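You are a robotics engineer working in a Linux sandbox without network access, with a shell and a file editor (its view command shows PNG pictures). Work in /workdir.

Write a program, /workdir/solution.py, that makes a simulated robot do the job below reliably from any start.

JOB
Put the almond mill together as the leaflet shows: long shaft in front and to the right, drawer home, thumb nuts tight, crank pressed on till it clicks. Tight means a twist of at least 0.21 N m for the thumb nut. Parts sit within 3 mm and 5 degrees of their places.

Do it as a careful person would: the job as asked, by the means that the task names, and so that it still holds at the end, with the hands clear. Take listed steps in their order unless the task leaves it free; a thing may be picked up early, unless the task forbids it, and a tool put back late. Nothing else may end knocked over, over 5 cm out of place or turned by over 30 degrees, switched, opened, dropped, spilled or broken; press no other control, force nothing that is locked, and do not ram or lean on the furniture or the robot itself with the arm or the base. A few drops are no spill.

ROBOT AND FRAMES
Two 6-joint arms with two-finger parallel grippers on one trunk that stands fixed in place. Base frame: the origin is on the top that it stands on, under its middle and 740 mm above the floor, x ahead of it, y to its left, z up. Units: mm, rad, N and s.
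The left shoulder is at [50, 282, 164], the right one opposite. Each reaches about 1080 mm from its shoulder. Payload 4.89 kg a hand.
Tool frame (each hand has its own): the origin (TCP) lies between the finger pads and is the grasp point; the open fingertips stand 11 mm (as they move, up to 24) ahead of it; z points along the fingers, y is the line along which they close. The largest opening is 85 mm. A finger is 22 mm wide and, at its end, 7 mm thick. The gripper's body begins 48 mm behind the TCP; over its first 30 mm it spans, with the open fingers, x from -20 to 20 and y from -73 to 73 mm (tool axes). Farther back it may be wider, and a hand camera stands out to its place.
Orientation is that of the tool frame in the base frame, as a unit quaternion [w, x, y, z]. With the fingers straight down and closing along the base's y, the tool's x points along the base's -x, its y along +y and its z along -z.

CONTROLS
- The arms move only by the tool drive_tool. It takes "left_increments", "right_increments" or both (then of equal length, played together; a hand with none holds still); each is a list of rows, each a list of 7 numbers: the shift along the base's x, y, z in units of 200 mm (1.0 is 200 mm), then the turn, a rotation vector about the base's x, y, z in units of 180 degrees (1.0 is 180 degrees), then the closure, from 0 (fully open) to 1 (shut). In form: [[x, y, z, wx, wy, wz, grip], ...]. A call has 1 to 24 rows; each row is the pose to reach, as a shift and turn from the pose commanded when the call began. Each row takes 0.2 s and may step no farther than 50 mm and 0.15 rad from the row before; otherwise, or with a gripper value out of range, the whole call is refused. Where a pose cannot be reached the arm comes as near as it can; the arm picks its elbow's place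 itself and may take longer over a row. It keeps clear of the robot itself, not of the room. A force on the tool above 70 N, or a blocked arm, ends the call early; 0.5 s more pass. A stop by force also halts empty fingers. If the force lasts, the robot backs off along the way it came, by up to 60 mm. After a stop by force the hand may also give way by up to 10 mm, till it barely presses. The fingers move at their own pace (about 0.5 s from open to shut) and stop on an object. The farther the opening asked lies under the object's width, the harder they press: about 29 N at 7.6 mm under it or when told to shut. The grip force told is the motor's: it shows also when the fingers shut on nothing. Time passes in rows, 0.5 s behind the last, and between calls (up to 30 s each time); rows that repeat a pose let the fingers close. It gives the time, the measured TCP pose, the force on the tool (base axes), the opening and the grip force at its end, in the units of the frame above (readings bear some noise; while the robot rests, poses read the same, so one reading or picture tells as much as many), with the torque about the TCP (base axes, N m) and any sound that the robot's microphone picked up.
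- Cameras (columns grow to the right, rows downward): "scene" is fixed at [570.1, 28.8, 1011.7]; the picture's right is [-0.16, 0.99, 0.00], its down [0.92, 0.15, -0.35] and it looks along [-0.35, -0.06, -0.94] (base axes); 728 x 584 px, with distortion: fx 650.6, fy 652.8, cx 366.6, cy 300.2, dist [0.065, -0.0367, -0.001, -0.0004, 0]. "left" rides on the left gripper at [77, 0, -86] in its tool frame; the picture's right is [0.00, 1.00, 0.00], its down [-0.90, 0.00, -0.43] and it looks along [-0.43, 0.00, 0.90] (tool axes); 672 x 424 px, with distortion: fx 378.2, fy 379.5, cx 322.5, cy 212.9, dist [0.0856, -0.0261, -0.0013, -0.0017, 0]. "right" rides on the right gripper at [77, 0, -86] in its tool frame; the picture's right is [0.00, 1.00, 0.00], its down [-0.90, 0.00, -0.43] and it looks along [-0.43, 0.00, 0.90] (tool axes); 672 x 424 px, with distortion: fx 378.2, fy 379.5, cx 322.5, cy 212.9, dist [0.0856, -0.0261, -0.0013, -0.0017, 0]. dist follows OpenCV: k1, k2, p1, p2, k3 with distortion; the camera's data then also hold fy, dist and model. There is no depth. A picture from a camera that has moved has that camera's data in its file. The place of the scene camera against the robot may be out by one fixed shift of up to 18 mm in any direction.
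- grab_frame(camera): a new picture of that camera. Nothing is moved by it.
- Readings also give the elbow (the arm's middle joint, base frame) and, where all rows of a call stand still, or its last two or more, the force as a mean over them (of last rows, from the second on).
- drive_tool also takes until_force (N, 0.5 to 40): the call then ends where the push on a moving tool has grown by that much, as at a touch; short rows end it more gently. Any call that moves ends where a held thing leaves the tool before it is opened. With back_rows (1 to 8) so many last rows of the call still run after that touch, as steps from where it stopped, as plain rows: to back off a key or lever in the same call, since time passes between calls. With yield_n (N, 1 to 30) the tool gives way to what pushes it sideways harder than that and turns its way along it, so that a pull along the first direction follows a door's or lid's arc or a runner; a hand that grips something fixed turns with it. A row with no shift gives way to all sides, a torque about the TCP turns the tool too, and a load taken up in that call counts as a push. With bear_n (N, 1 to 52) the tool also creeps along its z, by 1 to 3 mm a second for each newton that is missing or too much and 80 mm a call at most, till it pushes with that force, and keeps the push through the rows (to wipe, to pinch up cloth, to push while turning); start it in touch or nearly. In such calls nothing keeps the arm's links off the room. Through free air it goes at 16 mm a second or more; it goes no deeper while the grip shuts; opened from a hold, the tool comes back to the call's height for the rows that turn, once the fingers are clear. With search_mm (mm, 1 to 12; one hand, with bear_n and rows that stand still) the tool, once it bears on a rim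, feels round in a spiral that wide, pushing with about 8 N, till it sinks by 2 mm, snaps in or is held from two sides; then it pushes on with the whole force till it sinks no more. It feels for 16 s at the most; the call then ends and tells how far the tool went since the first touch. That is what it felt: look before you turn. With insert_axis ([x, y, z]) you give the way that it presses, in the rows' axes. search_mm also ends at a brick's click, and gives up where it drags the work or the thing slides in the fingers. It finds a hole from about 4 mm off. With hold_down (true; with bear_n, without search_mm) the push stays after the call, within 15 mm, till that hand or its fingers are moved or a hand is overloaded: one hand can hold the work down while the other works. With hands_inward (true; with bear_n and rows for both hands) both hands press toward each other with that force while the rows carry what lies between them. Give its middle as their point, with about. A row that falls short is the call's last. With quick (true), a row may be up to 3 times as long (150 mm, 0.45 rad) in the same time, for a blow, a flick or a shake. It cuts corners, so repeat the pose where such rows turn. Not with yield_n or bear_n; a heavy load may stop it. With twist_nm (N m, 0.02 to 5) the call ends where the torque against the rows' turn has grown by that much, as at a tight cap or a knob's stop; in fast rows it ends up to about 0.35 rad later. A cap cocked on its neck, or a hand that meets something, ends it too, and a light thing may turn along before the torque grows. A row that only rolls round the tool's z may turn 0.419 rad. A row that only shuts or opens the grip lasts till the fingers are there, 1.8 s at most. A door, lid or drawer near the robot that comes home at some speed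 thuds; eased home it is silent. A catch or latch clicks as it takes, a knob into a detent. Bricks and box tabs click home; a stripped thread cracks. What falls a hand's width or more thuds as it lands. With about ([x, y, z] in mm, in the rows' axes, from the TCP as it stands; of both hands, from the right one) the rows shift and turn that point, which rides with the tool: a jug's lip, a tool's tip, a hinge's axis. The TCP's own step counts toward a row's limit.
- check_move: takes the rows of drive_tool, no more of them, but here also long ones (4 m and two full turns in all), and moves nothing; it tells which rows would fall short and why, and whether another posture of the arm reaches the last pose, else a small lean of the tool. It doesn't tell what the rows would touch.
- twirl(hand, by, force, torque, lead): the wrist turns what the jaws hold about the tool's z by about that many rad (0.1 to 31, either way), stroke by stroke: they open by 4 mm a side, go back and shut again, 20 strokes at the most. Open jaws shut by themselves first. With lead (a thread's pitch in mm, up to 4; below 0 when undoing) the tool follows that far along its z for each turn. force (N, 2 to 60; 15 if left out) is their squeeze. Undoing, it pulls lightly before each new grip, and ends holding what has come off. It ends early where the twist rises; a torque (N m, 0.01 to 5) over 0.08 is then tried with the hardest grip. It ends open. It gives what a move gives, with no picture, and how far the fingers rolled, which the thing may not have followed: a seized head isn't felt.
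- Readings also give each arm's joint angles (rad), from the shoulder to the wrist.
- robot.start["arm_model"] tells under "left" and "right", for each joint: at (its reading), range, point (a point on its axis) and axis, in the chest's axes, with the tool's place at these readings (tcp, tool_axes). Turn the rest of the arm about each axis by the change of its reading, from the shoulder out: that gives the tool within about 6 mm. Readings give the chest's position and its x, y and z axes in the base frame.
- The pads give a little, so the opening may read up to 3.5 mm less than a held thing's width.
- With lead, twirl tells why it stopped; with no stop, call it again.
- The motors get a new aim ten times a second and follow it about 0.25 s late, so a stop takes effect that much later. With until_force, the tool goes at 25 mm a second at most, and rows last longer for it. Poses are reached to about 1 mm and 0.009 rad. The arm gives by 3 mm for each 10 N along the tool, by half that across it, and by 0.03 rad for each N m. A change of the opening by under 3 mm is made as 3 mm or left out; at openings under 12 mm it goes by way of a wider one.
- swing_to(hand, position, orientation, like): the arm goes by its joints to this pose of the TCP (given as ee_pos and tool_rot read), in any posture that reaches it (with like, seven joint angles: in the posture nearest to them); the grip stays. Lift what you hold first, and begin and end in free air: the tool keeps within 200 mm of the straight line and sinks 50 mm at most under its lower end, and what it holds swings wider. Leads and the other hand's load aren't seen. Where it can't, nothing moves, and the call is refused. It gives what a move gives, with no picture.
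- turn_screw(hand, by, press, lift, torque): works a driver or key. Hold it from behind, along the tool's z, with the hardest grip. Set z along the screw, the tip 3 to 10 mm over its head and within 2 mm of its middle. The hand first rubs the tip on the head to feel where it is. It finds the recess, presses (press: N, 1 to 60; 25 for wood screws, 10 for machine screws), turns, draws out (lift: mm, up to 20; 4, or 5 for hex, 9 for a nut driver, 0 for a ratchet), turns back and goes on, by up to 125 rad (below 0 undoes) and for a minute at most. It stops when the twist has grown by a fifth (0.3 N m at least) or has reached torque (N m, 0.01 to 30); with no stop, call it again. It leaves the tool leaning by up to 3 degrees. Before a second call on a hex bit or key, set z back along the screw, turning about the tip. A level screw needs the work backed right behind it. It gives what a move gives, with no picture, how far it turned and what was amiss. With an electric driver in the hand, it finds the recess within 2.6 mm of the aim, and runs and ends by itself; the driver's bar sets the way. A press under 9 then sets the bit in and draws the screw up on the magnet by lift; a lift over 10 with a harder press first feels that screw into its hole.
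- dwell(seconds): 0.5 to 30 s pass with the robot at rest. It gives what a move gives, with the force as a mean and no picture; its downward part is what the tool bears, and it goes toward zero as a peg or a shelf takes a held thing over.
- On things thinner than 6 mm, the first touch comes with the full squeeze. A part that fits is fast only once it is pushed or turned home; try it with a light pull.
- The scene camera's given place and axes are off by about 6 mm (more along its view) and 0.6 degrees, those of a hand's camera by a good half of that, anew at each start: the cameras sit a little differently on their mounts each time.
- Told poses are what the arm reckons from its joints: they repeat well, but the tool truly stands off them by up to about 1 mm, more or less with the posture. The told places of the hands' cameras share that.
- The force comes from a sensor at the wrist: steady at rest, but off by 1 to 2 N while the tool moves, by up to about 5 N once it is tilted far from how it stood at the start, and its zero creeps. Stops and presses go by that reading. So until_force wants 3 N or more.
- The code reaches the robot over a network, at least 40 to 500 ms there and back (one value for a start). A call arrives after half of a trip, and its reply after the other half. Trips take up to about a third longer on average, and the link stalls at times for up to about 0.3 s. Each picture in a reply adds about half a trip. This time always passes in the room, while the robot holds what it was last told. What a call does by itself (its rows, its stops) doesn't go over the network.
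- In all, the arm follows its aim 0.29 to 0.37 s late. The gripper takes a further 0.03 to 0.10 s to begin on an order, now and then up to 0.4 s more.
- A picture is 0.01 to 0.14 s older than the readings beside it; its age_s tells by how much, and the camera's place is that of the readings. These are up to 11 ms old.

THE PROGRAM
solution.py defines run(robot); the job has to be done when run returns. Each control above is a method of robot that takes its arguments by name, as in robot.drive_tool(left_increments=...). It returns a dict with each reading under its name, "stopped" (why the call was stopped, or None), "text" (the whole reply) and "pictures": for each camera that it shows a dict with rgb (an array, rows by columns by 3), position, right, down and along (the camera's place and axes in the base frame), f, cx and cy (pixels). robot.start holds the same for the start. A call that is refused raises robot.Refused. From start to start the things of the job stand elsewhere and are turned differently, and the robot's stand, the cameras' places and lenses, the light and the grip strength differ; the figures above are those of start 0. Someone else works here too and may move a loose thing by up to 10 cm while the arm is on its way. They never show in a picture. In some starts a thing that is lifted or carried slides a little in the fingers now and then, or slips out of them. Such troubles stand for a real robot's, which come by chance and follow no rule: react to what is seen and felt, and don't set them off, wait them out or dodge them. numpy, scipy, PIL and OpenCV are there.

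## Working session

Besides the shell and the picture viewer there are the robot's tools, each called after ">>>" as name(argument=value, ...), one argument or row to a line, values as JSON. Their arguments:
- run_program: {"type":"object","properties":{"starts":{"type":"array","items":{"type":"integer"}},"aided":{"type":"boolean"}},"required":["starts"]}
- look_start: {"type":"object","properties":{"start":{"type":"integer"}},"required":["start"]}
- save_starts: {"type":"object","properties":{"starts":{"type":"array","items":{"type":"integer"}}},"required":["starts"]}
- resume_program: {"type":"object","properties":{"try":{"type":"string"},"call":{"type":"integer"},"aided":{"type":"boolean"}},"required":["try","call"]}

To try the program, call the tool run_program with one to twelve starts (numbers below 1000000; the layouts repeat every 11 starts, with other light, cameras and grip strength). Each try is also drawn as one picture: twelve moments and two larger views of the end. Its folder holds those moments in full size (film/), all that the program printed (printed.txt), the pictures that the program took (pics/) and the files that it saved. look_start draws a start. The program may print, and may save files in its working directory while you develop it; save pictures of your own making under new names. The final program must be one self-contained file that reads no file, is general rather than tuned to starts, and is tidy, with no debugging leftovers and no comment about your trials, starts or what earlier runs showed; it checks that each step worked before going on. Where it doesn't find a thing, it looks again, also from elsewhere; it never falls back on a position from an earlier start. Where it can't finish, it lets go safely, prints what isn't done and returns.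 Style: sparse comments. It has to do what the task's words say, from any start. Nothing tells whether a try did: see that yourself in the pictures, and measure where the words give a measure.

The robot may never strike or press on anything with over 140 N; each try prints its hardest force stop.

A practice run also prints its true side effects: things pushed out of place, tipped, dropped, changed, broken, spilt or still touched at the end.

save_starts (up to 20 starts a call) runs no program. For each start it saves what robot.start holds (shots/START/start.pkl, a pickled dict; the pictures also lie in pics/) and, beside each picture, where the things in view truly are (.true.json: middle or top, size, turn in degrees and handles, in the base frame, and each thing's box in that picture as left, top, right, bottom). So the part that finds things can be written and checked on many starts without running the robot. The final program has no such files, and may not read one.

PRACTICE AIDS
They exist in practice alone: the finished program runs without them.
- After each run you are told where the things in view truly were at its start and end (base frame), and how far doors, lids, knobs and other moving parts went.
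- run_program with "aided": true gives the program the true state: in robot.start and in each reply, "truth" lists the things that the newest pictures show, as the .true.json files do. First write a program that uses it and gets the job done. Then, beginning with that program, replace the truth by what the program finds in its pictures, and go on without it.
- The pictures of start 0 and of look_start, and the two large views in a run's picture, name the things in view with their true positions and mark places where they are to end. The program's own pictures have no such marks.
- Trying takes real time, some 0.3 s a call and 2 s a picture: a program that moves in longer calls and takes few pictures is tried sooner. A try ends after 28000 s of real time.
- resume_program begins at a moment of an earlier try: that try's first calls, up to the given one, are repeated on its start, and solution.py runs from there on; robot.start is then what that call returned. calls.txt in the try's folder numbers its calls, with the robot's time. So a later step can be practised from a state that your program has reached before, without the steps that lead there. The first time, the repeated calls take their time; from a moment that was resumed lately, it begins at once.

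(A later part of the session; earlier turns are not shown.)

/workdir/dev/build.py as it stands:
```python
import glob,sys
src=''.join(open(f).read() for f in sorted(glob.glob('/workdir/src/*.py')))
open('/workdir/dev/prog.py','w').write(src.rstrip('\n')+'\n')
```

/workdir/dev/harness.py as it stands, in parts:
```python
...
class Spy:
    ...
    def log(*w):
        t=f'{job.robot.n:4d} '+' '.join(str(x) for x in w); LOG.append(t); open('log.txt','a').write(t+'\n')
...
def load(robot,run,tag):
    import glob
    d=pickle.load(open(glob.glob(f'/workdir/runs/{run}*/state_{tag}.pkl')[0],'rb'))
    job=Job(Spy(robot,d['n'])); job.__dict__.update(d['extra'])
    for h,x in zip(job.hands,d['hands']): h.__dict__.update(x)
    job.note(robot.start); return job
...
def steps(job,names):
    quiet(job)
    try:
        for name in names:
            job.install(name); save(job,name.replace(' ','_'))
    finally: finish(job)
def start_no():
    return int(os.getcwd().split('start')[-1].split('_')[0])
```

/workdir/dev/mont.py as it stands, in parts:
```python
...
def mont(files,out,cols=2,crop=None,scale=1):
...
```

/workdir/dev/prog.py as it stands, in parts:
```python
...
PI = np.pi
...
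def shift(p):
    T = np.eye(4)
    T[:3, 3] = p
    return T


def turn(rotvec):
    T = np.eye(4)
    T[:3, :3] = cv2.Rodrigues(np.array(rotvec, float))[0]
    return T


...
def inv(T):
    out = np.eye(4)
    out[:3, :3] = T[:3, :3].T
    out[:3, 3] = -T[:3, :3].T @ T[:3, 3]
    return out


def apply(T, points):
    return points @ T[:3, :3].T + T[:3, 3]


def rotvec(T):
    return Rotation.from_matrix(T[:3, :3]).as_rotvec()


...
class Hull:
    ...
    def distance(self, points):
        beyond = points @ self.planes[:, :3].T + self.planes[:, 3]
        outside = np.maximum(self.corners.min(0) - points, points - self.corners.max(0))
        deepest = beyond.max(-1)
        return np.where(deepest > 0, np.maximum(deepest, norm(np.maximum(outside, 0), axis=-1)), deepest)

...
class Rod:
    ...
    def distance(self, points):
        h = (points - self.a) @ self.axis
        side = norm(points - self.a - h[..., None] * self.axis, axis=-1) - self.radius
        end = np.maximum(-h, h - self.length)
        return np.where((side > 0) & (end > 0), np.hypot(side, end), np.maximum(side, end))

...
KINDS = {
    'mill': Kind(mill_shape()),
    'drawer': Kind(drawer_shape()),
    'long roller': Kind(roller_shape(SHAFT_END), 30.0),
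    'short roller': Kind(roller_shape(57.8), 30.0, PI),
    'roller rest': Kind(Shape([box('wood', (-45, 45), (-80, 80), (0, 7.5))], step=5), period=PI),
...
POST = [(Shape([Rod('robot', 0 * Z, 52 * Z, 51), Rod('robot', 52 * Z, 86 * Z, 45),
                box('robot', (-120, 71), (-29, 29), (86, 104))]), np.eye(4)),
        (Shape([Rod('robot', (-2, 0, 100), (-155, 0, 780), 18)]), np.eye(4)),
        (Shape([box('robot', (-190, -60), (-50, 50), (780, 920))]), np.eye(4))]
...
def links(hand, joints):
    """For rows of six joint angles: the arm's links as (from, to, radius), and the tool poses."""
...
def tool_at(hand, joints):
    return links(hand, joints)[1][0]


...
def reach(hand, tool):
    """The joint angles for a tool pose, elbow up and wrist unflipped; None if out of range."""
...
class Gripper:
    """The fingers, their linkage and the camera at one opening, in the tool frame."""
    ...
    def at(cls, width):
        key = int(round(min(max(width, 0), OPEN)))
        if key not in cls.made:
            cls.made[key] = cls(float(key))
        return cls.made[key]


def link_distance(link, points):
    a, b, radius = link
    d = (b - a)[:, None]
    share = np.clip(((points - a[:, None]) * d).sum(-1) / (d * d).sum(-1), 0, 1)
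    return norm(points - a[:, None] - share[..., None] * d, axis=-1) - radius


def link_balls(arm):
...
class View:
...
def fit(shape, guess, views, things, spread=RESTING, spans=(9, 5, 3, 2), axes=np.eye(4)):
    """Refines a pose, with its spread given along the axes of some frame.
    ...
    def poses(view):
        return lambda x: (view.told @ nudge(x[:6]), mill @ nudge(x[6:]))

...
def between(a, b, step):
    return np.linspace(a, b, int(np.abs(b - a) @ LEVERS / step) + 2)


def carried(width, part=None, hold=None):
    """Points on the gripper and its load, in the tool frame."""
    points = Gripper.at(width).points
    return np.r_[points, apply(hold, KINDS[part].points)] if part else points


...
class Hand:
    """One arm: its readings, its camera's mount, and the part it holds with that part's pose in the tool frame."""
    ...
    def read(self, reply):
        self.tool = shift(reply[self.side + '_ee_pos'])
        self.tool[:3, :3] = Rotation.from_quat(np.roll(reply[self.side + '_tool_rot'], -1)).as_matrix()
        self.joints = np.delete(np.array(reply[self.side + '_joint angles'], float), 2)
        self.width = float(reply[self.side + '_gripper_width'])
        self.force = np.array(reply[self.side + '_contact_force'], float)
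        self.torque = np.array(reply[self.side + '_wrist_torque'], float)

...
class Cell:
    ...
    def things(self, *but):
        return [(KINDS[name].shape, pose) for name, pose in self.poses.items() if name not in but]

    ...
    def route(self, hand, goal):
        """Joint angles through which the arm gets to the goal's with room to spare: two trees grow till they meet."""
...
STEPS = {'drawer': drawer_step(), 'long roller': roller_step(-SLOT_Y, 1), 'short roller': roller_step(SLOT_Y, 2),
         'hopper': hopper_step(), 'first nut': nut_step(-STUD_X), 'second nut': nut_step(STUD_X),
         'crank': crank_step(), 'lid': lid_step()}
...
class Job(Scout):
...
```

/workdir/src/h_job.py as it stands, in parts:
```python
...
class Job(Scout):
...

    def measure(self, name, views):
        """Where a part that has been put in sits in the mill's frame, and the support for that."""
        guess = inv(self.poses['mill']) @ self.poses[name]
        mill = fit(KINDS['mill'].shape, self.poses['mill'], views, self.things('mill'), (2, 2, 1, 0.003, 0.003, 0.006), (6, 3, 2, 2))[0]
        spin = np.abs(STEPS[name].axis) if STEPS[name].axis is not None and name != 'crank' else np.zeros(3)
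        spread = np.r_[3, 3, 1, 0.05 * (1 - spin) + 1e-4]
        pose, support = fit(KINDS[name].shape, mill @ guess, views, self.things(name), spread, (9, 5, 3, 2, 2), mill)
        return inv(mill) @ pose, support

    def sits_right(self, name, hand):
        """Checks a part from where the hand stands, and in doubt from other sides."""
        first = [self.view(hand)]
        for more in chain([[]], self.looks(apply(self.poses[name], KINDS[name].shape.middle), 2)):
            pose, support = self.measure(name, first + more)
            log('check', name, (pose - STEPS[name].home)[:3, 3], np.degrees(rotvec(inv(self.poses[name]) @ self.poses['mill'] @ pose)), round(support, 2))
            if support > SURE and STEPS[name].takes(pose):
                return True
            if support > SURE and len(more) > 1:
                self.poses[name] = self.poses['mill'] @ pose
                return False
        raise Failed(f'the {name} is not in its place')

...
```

```bash
cd /workdir && python3 - <<'E'
s=open('/workdir/src/h_job.py').read()
a=s.index("    def measure(self"); b=s.index("    def sits_right(")
s=s[:a]+'''    def measure(self, name, views):
        """Where a part that has been put in sits in the mill's frame, and the support for that."""
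        guess, axis = inv(self.poses['mill']) @ self.poses[name], STEPS[name].axis
        mill = fit(KINDS['mill'].shape, self.poses['mill'], views, self.things('mill'), (2, 2, 1, 0.003, 0.003, 0.006), (6, 3, 2, 2))[0]
        swings = np.arange(0, 2 * PI, PI / 12) if name == 'crank' else [0]
        spread = np.r_[3, 3, 1, 0.05 - 0.0499 * (axis if axis is not None and name != 'crank' else np.zeros(3))]
        fits = [fit(KINDS[name].shape, mill @ guess @ turn(a * X), views, self.things(name), spread, (9, 5, 3, 2, 2), mill) for a in swings]
        if name == 'crank': log('  swings', [(round(np.degrees(rotvec(inv(mill) @ p)[0])), round(s, 2)) for p, s in fits])
        pose, support = max(fits, key=lambda f: f[1])
        return inv(mill) @ pose, support

'''+s[b:]
open('/workdir/src/h_job.py','w').write(s)
E
python3 dev/build.py
cat > solution.py <<'E'
import sys; sys.path.insert(0,'/workdir/dev')
from harness import *
def run(robot):
    job=load(robot,f'020_start{start_no()}','hopper')
    steps(job,list(STEPS)[4:])
E
```

```text
(no output)
```

>>> resume_program(
  try="020_start0",
  call=127,
)

```text
start 0: the program ran to its end; ended at 840 s after 322 calls; force stops 0; side effects: none; picture: runs/025_start0/film.png
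truly, at the start (base frame, mm): flour drawer middle [267.0, -94.0, 21.0], turned 100.0 degrees; short shaft roller middle [34.0, 247.0, 30.0], turned 153.0 degrees; long shaft roller middle [119.0, 228.0, 30.0], turned 167.0 degrees; mill hopper middle [61.0, -168.0, 28.0], turned 105.0 degrees; hopper lid middle [314.0, -273.0, 17.0], turned 142.0 degrees; thumb nut middle [320.0, 62.0, 9.0], turned 126.0 degrees; thumb nut middle [285.0, 195.0, 9.0], turned 103.0 degrees; mill crank middle [259.0, 302.0, 9.0], turned -179.0 degrees
truly, at the end (base frame, mm): flour drawer middle [145.0, 41.0, 29.0], turned 91.0 degrees; short shaft roller middle [113.0, 41.0, 98.0], turned 0.0 degrees; long shaft roller middle [158.0, 62.0, 98.0], turned 0.0 degrees; mill hopper middle [135.0, 40.0, 153.0], turned 90.0 degrees; hopper lid middle [135.0, 40.0, 191.0], turned 89.0 degrees; thumb nut middle [135.0, 108.0, 137.0], turned -172.0 degrees; thumb nut middle [135.0, -28.0, 137.0], turned 164.0 degrees; mill crank middle [157.0, 159.0, 68.0], turned -179.0 degrees; roller rest middle [71.0, 227.0, 7.0], turned 62.0 degrees; leaflet middle [-166.0, -61.0, 133.0], turned 88.0 degrees
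Trying again: the hand did not get round the crank.
```

```bash
cd /workdir; grep -v -e 'stroke False' -e '  mill' runs/025_start0/log.txt | cut -c1-260 | head -120
```

```text
 127 plan first nut left [ 330. -310.  330.] room 5.0 tilt 0 0
 131 close look first nut [-1.29 -1.62 -0.84] 0.0 0.67
 135 grip 27.3 [0.3 0.4 0.9] [ 0.7  -0.61  0.04] 0.0 0.67
 138   held (array([ 0.15, -0.68,  1.53]), array([-0.11,  1.87,  0.  ]), 0.65) (array([ 0.11, -0.67,  1.7 ]), array([-0.34,  2.13,  0.03]), 0.68)
 140   held (array([0.03, 0.34, 0.23]), array([-0.05, -0.1 ,  0.  ]), 0.67) (array([0.06, 0.39, 0.19]), array([-0.19, -0.07,  0.01]), 0.67)
 143   [143] drive_tool stopped: stopped in row 2 (left hand): it sank and bears again, or is held from two sides; the commanded pose is now the measured one
 143   [143] extra {'the left tool went since the first touch': [1.1, 0.2, -8.2]}
 143 seat first nut short -2.1 [ 0.1  -1.94 -2.07] [ 0.4 -0.1  1.2]
 145 choose left 2.360058183532473
 229   [229] drive_tool stopped: stopped in row 5 (left hand): the torque grew by the amount asked; the commanded pose is now the measured one
 229   stroke True 27.3 -0.14 [-0.2  0.5  0.2] [ 2.02  1.17 -0.35]
 233   pull 0.2 [0.3 0.3 1.6]
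 234   pull 0.16 [-0.1  0.5  0.9]
 235   pull 0.1 [-0.3  0.7  1.9]
 236   pull 0.14 [-0.3 -0.2  0.7]
 237   pull 0.2 [ 0.1 -0.8  0.3]
 238   pull 0.22 [ 0.2 -0.3  0.7]
 239   pull 0.29 [-0.4 -0.5  0.1]
 240   pull 0.32 [0.  0.4 2. ]
 241   pull 0.29 [-0.5 -0.3  0.3]
 242   pull 0.36 [-0.5  1.1  3.3]
 245 check first nut [-1.04  0.04 -0.45] [ 0.06  1.08 -0.  ] 0.78
 245 == state first_nut call 245 t 518.0
 245 plan second nut left [ 330. -310.  330.] room 5.0 tilt 0 0
 248 close look second nut [-1.19 -2.5  -0.98] 0.0 0.57
 252 grip 27.7 [-0.4  0.3  0.8] [-0.   -0.8  -0.26] 0.0 0.64
 255   held (array([ 0.27, -0.63,  1.65]), array([ 0.02,  1.23, -0.  ]), 0.73) (array([ 0.97, -0.74,  0.93]), array([-0.01,  2.  ,  0.  ]), 0.74)
 257   held (array([ 0.01, -0.09, -0.39]), array([-0.02,  0.37,  0.  ]), 0.74) (array([ 0.08, -0.09, -0.45]), array([-0.04,  0.48,  0.  ]), 0.74)
 260 seat second nut short -1.8 [ 0.29 -1.23 -1.84] [0.4 0.1 0.7]
 262 choose left 2.360058183532331
 278   stroke True 27.7 0.16 [-0.5  4.3  1.7] [ 2.14 -0.08  0.49]
 282   pull 0.05 [3.5 1.7 2.6]
 283   pull 0.05 [3.4 1.7 3.2]
 284   pull -0.01 [2.7 1.4 3.2]
 285   pull 0.04 [3.  1.5 2.7]
 286   pull 0.01 [3.1 1.8 3.8]
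 287   pull 0.0 [3.2 1.8 3.3]
 288   pull 0.02 [-0.1  0.5  3.6]
 289   pull 0.05 [0.9 0.4 0.4]
 290   pull 0.03 [-0.5 -0.1  0.5]
 291   pull 0.02 [-0.4 -0.8  0. ]
 292   pull 0.02 [-0.4 -0.2  0.5]
 293   pull 0.03 [-0.3 -0.3  0.6]
 301   [301] drive_tool stopped: stopped in row 5 (left hand): the torque grew by the amount asked; the commanded pose is now the measured one
 301   stroke True 27.7 -0.03 [-0.1  0.   0.6] [2.04 0.22 0.59]
 305   pull 0.03 [-0.5 -0.2  0.3]
 306   pull 0.03 [-0.1  0.1  0.4]
 307   pull 0.03 [-0.5  0.1  0.4]
 308   pull 0.01 [0.  0.  0.4]
 309   pull 0.01 [0.  0.2 0. ]
 310   pull 0.03 [0.  0.2 0.7]
 311   pull 0.01 [ 0.  -0.2  1. ]
 312   pull 0.04 [0.4 0.3 0.8]
 313   pull 0.03 [0.5 0.  0.3]
 314   pull 0.02 [-0.1  0.1  0.2]
 315   pull 0.01 [-0.4  0.   0. ]
 316   pull 0.02 [0.1 0.  0.2]
 376   [376] drive_tool stopped: stopped in row 4 (left hand): the torque grew by the amount asked; the commanded pose is now the measured one
 376   stroke True 27.3 -0.15 [ 0.4 -1.   0.4] [ 2.54 -0.28  0.89]
 380   pull 0.14 [ 0.1 -0.3  0.5]
 381   pull 0.17 [-0.7  0.5  1.6]
 382   pull 0.16 [-0.3 -0.2  0.1]
 383   pull 0.16 [-0.7  0.   0.2]
 384   pull 0.12 [0.1 0.  0.9]
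 385   pull 0.11 [ 0.  -0.4  0.7]
 386   pull 0.02 [ 0.4 -0.6  0.3]
 387   pull 0.1 [-0.1  0.6 -0.1]
 388   pull 0.25 [ 0.  -0.1  0.3]
 389   pull 0.23 [0.4 0.  0.6]
 390   pull 0.31 [ 0.1 -0.2  0.1]
 391   pull 0.22 [-0.8 -0.5  0.3]
 394 check second nut [ 0.05  0.02 -1.05] [-0.56 -4.46  0.  ] 0.79
 394 == state second_nut call 394 t 743.0
 394 plan crank left [ 330. -310.  330.] room 5.0 tilt 0 30
 397 close look crank [-0.02 -0.63 -0.12] 0.4 0.76
 399   [399] extra {'left hand out of reach, approached as far as the arm can': "row 15 (row 15: the arm would meet the robot's body; short by 6.0 mm and 0.0 rad)"}
 404 search crank (array([290.71, 271.6 ,   9.  ]), 92) 0.59 0.42
 404 plan crank left [ 330. -310.  330.] room 5.0 tilt 10 40
 406 close look crank [ 0.07 -1.37 -0.33] 1.2 0.64
 410 grip 5.5 [0.5 0.9 1.4] [-0.08 -1.37 -0.43] 0.4 0.55
 413   held (array([ 0.77, -0.14, -0.44]), array([-0.01,  0.01,  0.3 ]), 0.59) (array([ 0.57, -0.14,  0.81]), array([0.13, 1.1 , 0.36]), 0.6)
 413   base [-0.14  0.49  0.01] [ 0.   -0.    0.15] 0.5
 415   held (array([-0.01,  0.19,  0.12]), array([0.16, 0.23, 0.09]), 0.56) (array([-0.13,  0.15,  0.93]), array([0.57, 1.31, 0.17]), 0.61)
 415   base [-0.03  0.56  0.  ] [-0.   -0.    0.11] 0.4
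 417   held (array([-0.41,  0.19,  0.79]), array([ 0.22,  0.87, -0.06]), 0.61) (array([-0.42,  0.15,  0.97]), array([0.63, 1.36, 0.03]), 0.61)
 417   base [-0.14  0.54  0.01] [ 0.   -0.    0.18] 0.45
 419   held (array([ 0.08,  0.07, -0.19]), array([ 0.05, -0.14,  0.14]), 0.61) (array([ 0.16,  0.  , -0.52]), array([ 0.52, -0.03,  0.23]), 0.6)
 419   base [-0.18  0.43  0.02] [ 0.   -0.    0.17] 0.46
 422 seat crank short -0.1 [-0.05 -0.59 -0.55] [ 0.8  3.7 -0.6]
 423   press 1.5 2.5 0.1 [ 0.8  6.2 -1. ] [-0.17  0.08  0.24] 5.5 None
 424   press 3.0 10.7 0.4 [ 0.3 14.4  0.5] [-0.19  0.07  0.24] 5.5 None
 425   press 4.5 13.8 0.7 [ 0.  17.5  0.2] [-0.07  0.04  0.22] 5.5 None
 426   [426] extra {'heard': 'snap'}
 426   press 6.0 15.8 1.6 [-0.2 19.5 -0.1] [-0.02  0.04  0.2 ] 5.5 snap
 430   swings [(31, 0.21), (46, 0.22), (62, 0.3), (76, 0.25), (89, 0.2), (105, 0.35), (120, 0.38), (134, 0.26), (150, 0.21), (165, 0.2), (180, 0.22), (-165, 0.26), (-150, 0.26), (-135, 0.28), (-120, 0.28), (-104, 0.32), (-87, 0.69), (-77, 0.3), (-61, 0.33), (-
 430 check crank [-0.95  0.12 -0.31] [-117.38   -0.65    0.44] 0.69
 430 == state crank call 430 t 803.9
 430 plan lid right [330. 310. 330.] room 5.0 tilt 0 0
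 434 close look lid [0.34 0.25 0.17] 0.1 0.75
 438 grip 19.5 [ 0.4  1.  -0.4] [ 0.77 -0.67  0.72] 0.1 0.65
 441   held (array([-0.44,  0.34,  0.59]), array([-0.  , -0.65, -0.32]), 0.62) (array([-0.66,  0.4 ,  0.69]), array([-0.03, -0.46, -0.49]), 0.67)
 441   base [ 0.32 -0.05  0.71] [-0.   -0.03 -0.4 ] 0.79
 443   held (array([-0.07,  0.04,  0.1 ]), array([ 0.01,  0.19, -0.14]), 0.63) (array([-0.08,  0.09,  0.15]), array([-0.1 ,  0.15, -0.26]), 0.67)
 443   base [ 0.38 -0.07  0.61] [-0.   -0.02 -0.46] 0.77
 446 seat lid short 0.6 [ 0.08 -0.36  0.63] [ 0.5  0.6 -1.2]
 449 check lid [ 0.05 -0.38 -1.09] [-0.69 -0.94 -0.46] 0.8
 449 == state lid call 449 t 839.2
```

View /workdir/runs/025_start0/film.png

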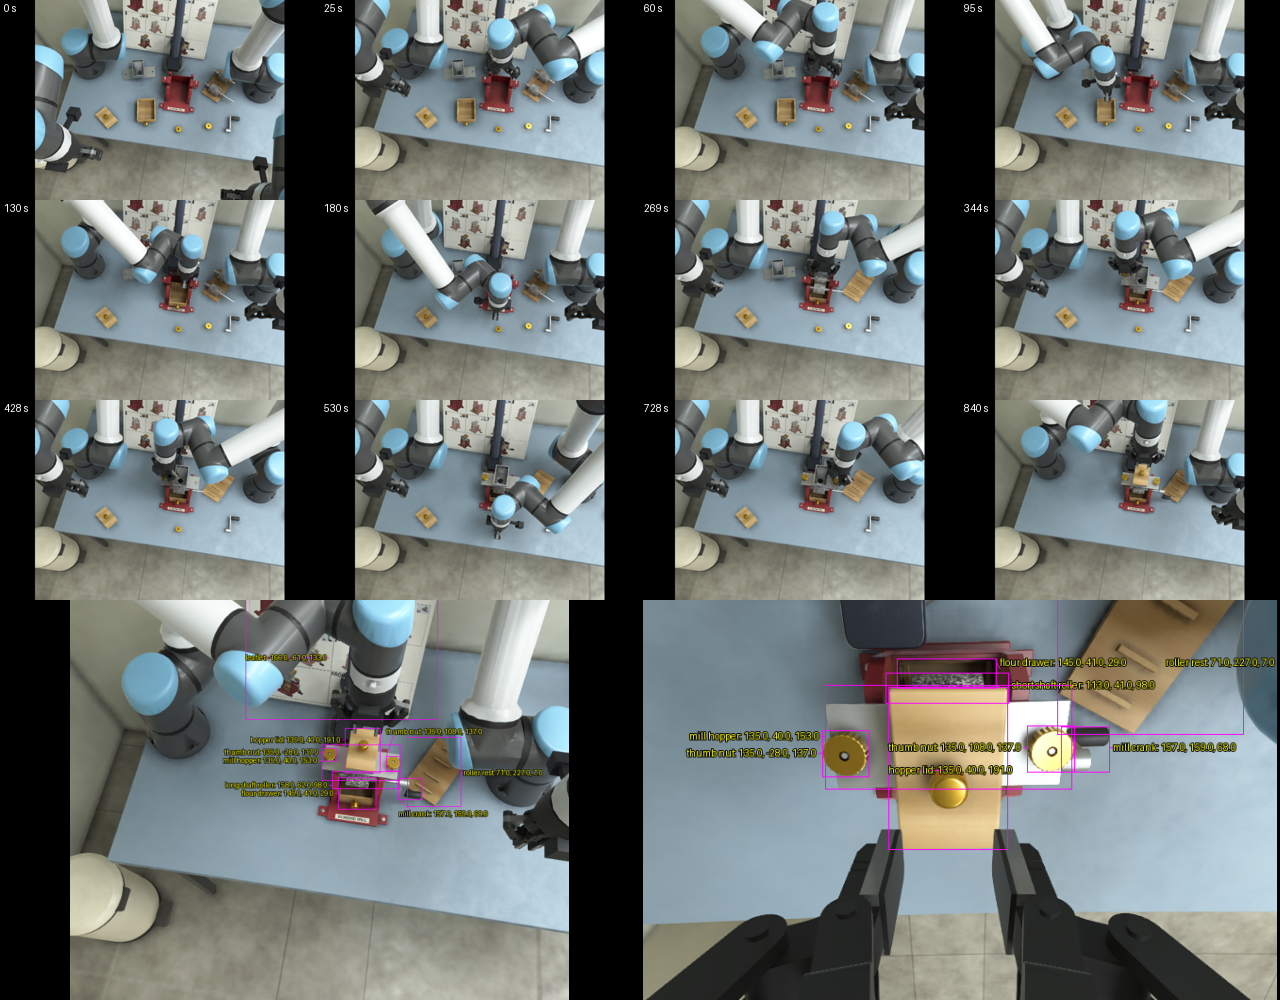

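```bash
cd /workdir && ls runs/025_start0 | head -30; sed -n '94,97p' runs/020_start0/calls.txt | cut -c1-400; grep -v -e extra -e held runs/020_start0/log.txt | sed -n '/state long_roller/,/state short_roller/p' | cut -c1-200; grep -n "leant" runs/020_start0/log.txt | cut -c1-300
```

```text
calls.txt
film
film.png
log.pkl
log.txt
pics
printed.txt
solution.py
state_crank.pkl
state_first_nut.pkl
state_lid.pkl
state_second_nut.pkl
94 245.0 s drive_tool
95 254.9 s drive_tool
96 255.0 s grab_frame
97 256.4 s drive_tool
  86 == state long_roller call 86 t 227.4
  86 plan short roller left [ 330. -310.  330.] room 2.7 tilt 50 10
  89 close look short roller [-1.15 -0.45 -0.75] 0.0 0.83
  93 grip 49.9 [0.9 4.  4.9] [-0.19 -1.32  0.84] 0.2 0.78
  96   mill [ 1.52 -1.05 -0.31] 0.72
  98   mill [ 0.98 -1.06 -0.12] 0.73
 100   mill [ 1.03 -1.18 -0.15] 0.77
 102   mill [ 1.22 -1.07 -0.02] 0.74
 105 seat short roller short -0.0 [0.35 0.08 0.04] [-0.5 -1.1 -2.4]
 108 check short roller [ 0.83 -0.03  0.74] 0.2 0.83
 108 == state short_roller call 108 t 272.2
54:  95   [95] extra {'the left upper arm leant on something, up to 10 N': ''}
```

```bash
cd /workdir && cat > /tmp/r.py <<'E'
import sys; sys.path.insert(0,'/workdir/dev')
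from harness import *
d=pickle.load(open('runs/020_start0/state_long_roller.pkl','rb')); sh={s[3]:s for s in pickle.load(open('runs/020_start0/log.pkl','rb'))}
class R: pass
r=R(); r.start=sh[93][2]
job=Job(r); job.__dict__.update(d['extra']); h=job.hands[0]
print(h.joints,h.tool[:3,3],h.tool[:3,:3])
h.part='short roller'; h.hold=inv(h.tool)@job.poses['short roller']; print(h.hold[:3,3])
h.tool=shift(20*Z)@h.tool; h.joints=reach('left',h.tool)
goal=np.delete(sh[96][2]['left_joint angles'],2)
c=job.route(h,goal); print(np.array(c))
pts=carried(h.width,h.part,h.hold); n=len(Gripper.at(50).points)
for a,b in zip(c,c[1:]):
    for q in between(a,b,60):
        arm,T=links('left',q); P=apply(T[0],pts)[None]
        g=[link_distance(l,P[:,:n]).min() for l in arm[:6]]; L=[link_distance(l,P[:,n:]).min() for l in arm[:6]]
        balls,rad=link_balls(arm[2:5]); th=min((s.distance(apply(inv(p),balls[0]))-rad).min() for s,p in job.things('short roller')+POST)
        print(q,T[0,:3,3].round(),np.round(g),np.round(L),round(th))
sh={s[3]:s for s in pickle.load(open('runs/025_start0/log.pkl','rb'))}
r=sh[397][2]; q=np.delete(r['left_joint angles'],2); T=tool_at('left',q)
for dz in (0,30,54,60):
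    q=reach('left',T@shift(dz*Z)); arm,TT=links('left',q); P=apply(TT[0],carried(19))[None]; w,wr=link_balls(arm[6:])
    print(q,TT[0,:3,3],TT[0,:3,0],np.round([link_distance(l,P).min() for l in arm[:6]]),np.round([(link_distance(l,w)-wr).min() for l in arm[:5]]))
E
OMP_NUM_THREADS=1 python3 /tmp/r.py
```

```text
[ 0.61 -0.05  2.52  1.6   1.48  0.07] [ 55.1 234.3  48.8] [[-0.56  0.47 -0.68]
 [ 0.3   0.88  0.36]
 [ 0.77 -0.   -0.64]]
[-0.22  0.98 29.12]
[[ 0.61 -0.11  2.5   1.52  1.48  0.07]
 [ 0.65 -0.37  2.21  1.04  1.5   0.15]
 [ 1.19 -0.32  2.06  1.81  1.72  1.18]
 [ 1.19 -0.24  2.25  2.08  1.72  1.18]]
[ 0.61 -0.11  2.5   1.52  1.48  0.07] [ 55. 234.  69.] [ 76.  83.  44.  59. 344. 124.] [ 48.  58.  53.  70. 467. 253.] 86
[ 0.61 -0.14  2.46  1.45  1.48  0.08] [ 61. 230.  87.] [ 86.  87.  55.  69. 335. 124.] [ 57.  62.  44.  60. 453. 253.] 86
[ 0.62 -0.18  2.41  1.38  1.49  0.09] [ 66. 227. 107.] [ 97.  90.  48.  64. 326. 124.] [ 68.  65.  35.  51. 438. 252.] 87
[ 0.62 -0.22  2.37  1.31  1.49  0.11] [ 69. 224. 128.] [108.  93.  42.  59. 317. 123.] [ 81.  68.  27.  43. 423. 252.] 87
[ 0.63 -0.26  2.33  1.24  1.49  0.12] [ 70. 223. 149.] [120.  94.  39.  56. 307. 123.] [ 94.  69.  21.  38. 407. 252.] 87
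[ 0.64 -0.29  2.29  1.17  1.49  0.13] [ 70. 223. 171.] [133.  94.  38.  55. 298. 123.] [109.  70.  18.  34. 390. 251.] 88
[ 0.64 -0.33  2.25  1.11  1.5   0.14] [ 68. 224. 194.] [146.  93.  39.  56. 288. 123.] [124.  68.  16.  32. 373. 249.] 88
[ 0.65 -0.37  2.21  1.04  1.5   0.15] [ 65. 227. 217.] [161.  93.  44.  61. 279. 123.] [140.  67.  19.  35. 356. 246.] 88
[ 0.65 -0.37  2.21  1.04  1.5   0.15] [ 65. 227. 217.] [161.  93.  44.  61. 279. 123.] [140.  67.  19.  35. 356. 246.] 88
[ 0.69 -0.36  2.2   1.1   1.52  0.24] [ 74. 217. 213.] [166. 103.  60.  78. 288. 121.] [146.  77.  37.  53. 370. 246.] 91
[ 0.74 -0.36  2.18  1.17  1.54  0.33] [ 83. 206. 211.] [174. 114.  78.  96. 299. 120.] [152.  89.  56.  73. 385. 245.] 94
[ 0.78 -0.35  2.17  1.23  1.56  0.41] [ 92. 194. 210.] [185. 127.  97. 115. 309. 118.] [162. 103.  77.  94. 398. 244.] 98
[ 0.83 -0.35  2.16  1.3   1.57  0.5 ] [ 99. 180. 211.] [197. 142. 116. 134. 321. 117.] [174. 118.  98. 116. 412. 242.] 103
[ 0.87 -0.35  2.15  1.36  1.59  0.58] [105. 165. 213.] [210. 158. 136. 154. 334. 115.] [188. 134. 121. 138. 423. 240.] 107
[ 0.92 -0.34  2.14  1.42  1.61  0.67] [110. 149. 216.] [224. 175. 157. 175. 347. 114.] [202. 151. 141. 160. 434. 237.] 110
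[ 0.96 -0.34  2.12  1.49  1.63  0.75] [114. 132. 221.] [241. 192. 177. 196. 361. 112.] [218. 169. 160. 183. 444. 235.] 112
[ 1.01 -0.33  2.11  1.55  1.65  0.84] [116. 115. 228.] [258. 211. 198. 217. 375. 111.] [235. 187. 180. 204. 454. 233.] 114
[ 1.05 -0.33  2.1   1.62  1.67  0.93] [117.  96. 235.] [277. 227. 220. 239. 390. 109.] [253. 205. 200. 223. 463. 231.] 116
[ 1.1  -0.32  2.09  1.68  1.69  1.01] [115.  78. 245.] [296. 244. 239. 258. 404. 108.] [271. 225. 220. 243. 473. 229.] 118
[ 1.14 -0.32  2.07  1.75  1.7   1.1 ] [112.  59. 255.] [317. 260. 256. 275. 416. 103.] [291. 244. 241. 263. 483. 227.] 121
[ 1.19 -0.32  2.06  1.81  1.72  1.18] [107.  41. 267.] [338. 278. 274. 292. 421.  98.] [311. 264. 262. 284. 492. 225.] 123
[ 1.19 -0.32  2.06  1.81  1.72  1.18] [107.  41. 267.] [338. 278. 274. 292. 421.  98.] [311. 264. 262. 284. 492. 225.] 123
[ 1.19 -0.3   2.11  1.88  1.72  1.18] [108.  39. 244.] [328. 273. 268. 287. 425.  98.] [301. 264. 260. 282. 503. 225.] 123
[ 1.19 -0.28  2.16  1.94  1.72  1.18] [108.  38. 222.] [317. 269. 262. 281. 429.  98.] [291. 263. 258. 280. 514. 225.] 123
[ 1.19 -0.26  2.2   2.01  1.72  1.18] [108.  39. 199.] [307. 263. 256. 275. 432.  98.] [280. 262. 256. 278. 524. 225.] 123
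[ 1.19 -0.24  2.25  2.08  1.72  1.18] [107.  41. 177.] [294. 256. 248. 267. 435.  98.] [270. 260. 254. 276. 533. 225.] 123
[-0.02 -0.61  2.66  2.04  1.57 -0.  ] [264.83 288.71  88.73] [-1.   -0.02  0.  ] [143.  94.  44.  60. 408. 118.] [180.  73.  82.  76. 269.]
[-0.02 -0.53  2.73  2.19  1.57 -0.  ] [264.69 288.56  58.73] [-1.   -0.02  0.  ] [125.  94.  39.  56. 422. 118.] [164.  50.  56.  52. 271.]
[-0.02 -0.43  2.77  2.33  1.57 -0.  ] [264.57 288.44  34.73] [-1.   -0.02  0.  ] [112.  94.  42.  58. 434. 118.] [152.  33.  36.  34. 273.]
[-0.02 -0.4   2.78  2.37  1.57 -0.  ] [264.54 288.41  28.73] [-1.   -0.02  0.  ] [110.  94.  44.  60. 438. 118.] [149.  29.  31.  30. 273.]
```

```bash
cd /workdir && sed -n '1,/state drawer/p' runs/020_start0/log.txt | grep -v search | cut -c1-230; sed -n '1,/state drawer/p' runs/020_start3/log.txt | grep -v search | cut -c1-230 | tail -12
```

```text
   8 mill [131.68  40.23  -0.  ] 0.4742895250725354
  17 mount left [-1.1   0.01 -0.32] mill [134.65  39.02   0.02]
  25 mount right [ 0.05  3.18 -2.09] mill [135.25  39.66   0.02]
  29 long ends [0.71 0.   0.18 0.  ]
  29 == state survey call 29 t 84.3
  29 plan drawer right [330. 310. 330.] room 5.0 tilt 0 0
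  33 close look drawer [-0.36  0.52  0.88] 0.1 0.58
  37 grip 3.9 [ 0.2 -0.2  0.5] [0.48 0.67 0.69] 0.4 0.53
  40   held (array([-1.32,  0.2 , -0.61]), array([-0.18,  0.52,  0.06]), 0.46) (array([-1.55,  0.47, -0.62]), array([-1.37,  0.32, -0.37]), 0.54)
  40   mill [ 0.42 -0.24 -0.29] 0.65
  42   held (array([-0.16,  0.21,  0.59]), array([-0.33, -0.17, -0.1 ]), 0.58) (array([-0.07, -0.16,  0.08]), array([-1.03, -0.21, -0.18]), 0.47)
  42   mill [ 0.59 -0.48 -0.19] 0.64
  44   held (array([-0.11, -0.  , -0.06]), array([-0.15, -0.02, -0.23]), 0.53) (array([-0.11,  0.01, -0.08]), array([-0.2 , -0.02, -0.25]), 0.53)
  44   mill [ 0.71 -0.39 -0.11] 0.66
  47   [47] extra {'stopped in row 9 (right hand)': "the force on the tool changed by as much as was asked; the commanded pose now lies on the row's line, as far along as the tool got"}
  48   [48] drive_tool stopped: stopped in row 2 (right hand): it sank and bears again, or is held from two sides; the commanded pose is now the measured one
  48   [48] extra {'the right tool went since the first touch': [1.4, 1.0, -4.6], 'stopped in row 2 (right hand)': 'it sank and bears again, or is held from two sides; the commanded pose is now the measured one'}
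  48 seat drawer short 3.1 [ 1.94 -1.99  3.08] [ 1.4 -0.8  0.5]
  51   held (array([ 1.  , -0.01,  1.16]), array([-0.17,  0.21, -0.11]), 0.52) (array([ 4.23,  0.04, -0.43]), array([-0.19,  1.86, -0.33]), 0.46)
  51   mill [ 0.54 -0.27 -0.12] 0.66
  53   held (array([-0.18,  0.04, -0.58]), array([-0.02,  0.07, -0.01]), 0.51) (array([-0.19,  0.04, -0.55]), array([-0.02,  0.07, -0.02]), 0.5)
  53   mill [ 0.42 -0.23 -0.08] 0.68
  57   [57] extra {'stopped in row 4 (right hand)': "the force on the tool changed by as much as was asked; the commanded pose now lies on the row's line, as far along as the tool got"}
  58   [58] extra {'the right tool went since the first touch': [2.6, 1.6, -1.9]}
  58 seat drawer short 1.6 [ 2.5  -2.76  1.63] [3.4 1.5 7.1]
  60 choose right 5.0
  64   [64] extra {'stopped in row 23 (right hand)': "the force on the tool changed by as much as was asked; the commanded pose now lies on the row's line, as far along as the tool got"}
  64 drawer pushed 6.6 [ 2.5  0.6 -1.1]
  67 check drawer [ 1.27 -0.83  0.06] 1.0 0.77
  67 == state drawer call 67 t 188.4
  27 plan drawer right [330. 310. 330.] room 5.0 tilt 0 0
  31 close look drawer [-0.73 -0.81  0.31] 0.1 0.62
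  35 grip 4.1 [-0.4 -0.1  0.5] [-0.14  0.07  0.  ] 0.1 0.72
  38   held (array([-0.13,  0.05,  0.62]), array([-0.02,  0.06, -0.03]), 0.75) (array([-0.16,  0.31,  0.59]), array([-0.38,  0.01, -0.11]), 0.71)
  38   mill [ 0.37 -0.45  0.02] 0.74
  42   [42] extra {'stopped in row 7 (right hand)': "the force on the tool changed by as much as was asked; the commanded pose now lies on the row's line, as far along as the tool got"}
  42 seat drawer short -0.3 [ 0.29 -0.19 -0.19] [-0.2 -0.2  0.4]
  44 choose right 5.0
  48   [48] extra {'stopped in row 23 (right hand)': "the force on the tool changed by as much as was asked; the commanded pose now lies on the row's line, as far along as the tool got"}
  48 drawer pushed 6.4 [ 0.1 -0.4 -0.3]
  51 check drawer [ 0.47 -0.25 -0.41] 1.6 0.74
  51 == state drawer call 51 t 129.2
```

```bash
cd /workdir && cat > /tmp/r.py <<'E'
import sys; sys.path.insert(0,'/workdir/dev')
from harness import *
from PIL import Image
for st,n0,n1 in ((0,37,44),(3,35,38)):
    d=pickle.load(open(f'runs/020_start{st}/state_survey.pkl','rb')); sh={s[3]:s for s in pickle.load(open(f'runs/020_start{st}/log.pkl','rb'))}
    P=d['extra']['poses']; h=Hand('right'); h.read(sh[n0][2]); hold=inv(h.tool)@P['drawer']; G=inv(hold); print('grasp',G[:3,3],G[:3,0],G[:3,2])
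    tool=P['mill']@STEPS['drawer'].seats[0]@G
    for dz in (0,4,8,20):
        pts=apply(shift(dz*Z)@tool,carried(4))
        out=[]
        for nm,(s,p) in zip(['mill','post','pole'],[(KINDS['mill'].shape,P['mill'])]+POST[:2]):
            D=s.distance(apply(inv(p),pts)); k=D.argmin(); out.append((nm,round(D[k],1),apply(inv(tool),pts[k]).round(),apply(inv(P['mill']),pts[k]).round()))
        print(dz,out)
d=pickle.load(open(f'runs/020_start0/log.pkl','rb')); sh={s[3]:s for s in d}
ims=[Image.fromarray(sh[k][1]['rgb']) for k in (44,51,53) if k in sh]; from mont import mont; mont(ims,'/tmp/a.png',cols=2)
E
OMP_NUM_THREADS=1 python3 /tmp/r.py
```

```text
grasp [15.57 50.7  53.2 ] [-1. -0.  0.] [-0. -0. -1.]
0 [('mill', 4.4, array([-37.,   8., -68.]), array([ 53.,  39., 129.])), ('post', 11.1, array([ 20.,  38., -52.]), array([ -4.,  69., 113.])), ('pole', 45.6, array([ 14.,  62., -63.]), array([  2.,  94., 124.]))]
4 [('mill', 6.2, array([-8., 15.,  2.]), array([23., 46., 59.])), ('post', 12.7, array([ 14.,  33., -30.]), array([ 2., 64., 91.])), ('pole', 46.2, array([ 14.,  62., -67.]), array([  2.,  94., 128.]))]
8 [('mill', 6.2, array([-8., 15., -2.]), array([23., 46., 63.])), ('post', 12.7, array([ 14.,  33., -34.]), array([ 2., 64., 95.])), ('pole', 46.9, array([ 14.,  62., -71.]), array([  2.,  94., 132.]))]
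20 [('mill', 6.2, array([-8., 15., -8.]), array([23., 46., 69.])), ('post', 13.1, array([ 14.,  33., -46.]), array([  2.,  64., 107.])), ('pole', 48.9, array([ 14.,  62., -83.]), array([  2.,  94., 144.]))]
grasp [13.84 51.05 52.4 ] [-1. -0. -0.] [ 0.    0.01 -1.  ]
0 [('mill', 3.6, array([-31., -22., -68.]), array([ 45.,   9., 128.])), ('post', 9.7, array([ 20.,  33., -52.]), array([ -6.,  64., 113.])), ('pole', 44.0, array([ 14.,  62., -63.]), array([  0.,  93., 124.]))]
4 [('mill', 5.8, array([-8., 15.,  8.]), array([21., 46., 52.])), ('post', 11.0, array([ 13.,  40., -38.]), array([ 0., 71., 99.])), ('pole', 44.7, array([ 13.,  62., -67.]), array([  0.,  93., 128.]))]
8 [('mill', 5.8, array([-8., 15.,  4.]), array([21., 46., 56.])), ('post', 11.0, array([ 13.,  40., -42.]), array([  0.,  71., 103.])), ('pole', 45.4, array([ 13.,  62., -71.]), array([  0.,  93., 132.]))]
20 [('mill', 5.8, array([-8., 15., -8.]), array([21., 46., 68.])), ('post', 11.3, array([ 13.,  33., -46.]), array([  0.,  65., 106.])), ('pole', 47.4, array([ 13.,  62., -83.]), array([  0.,  93., 144.]))]
```

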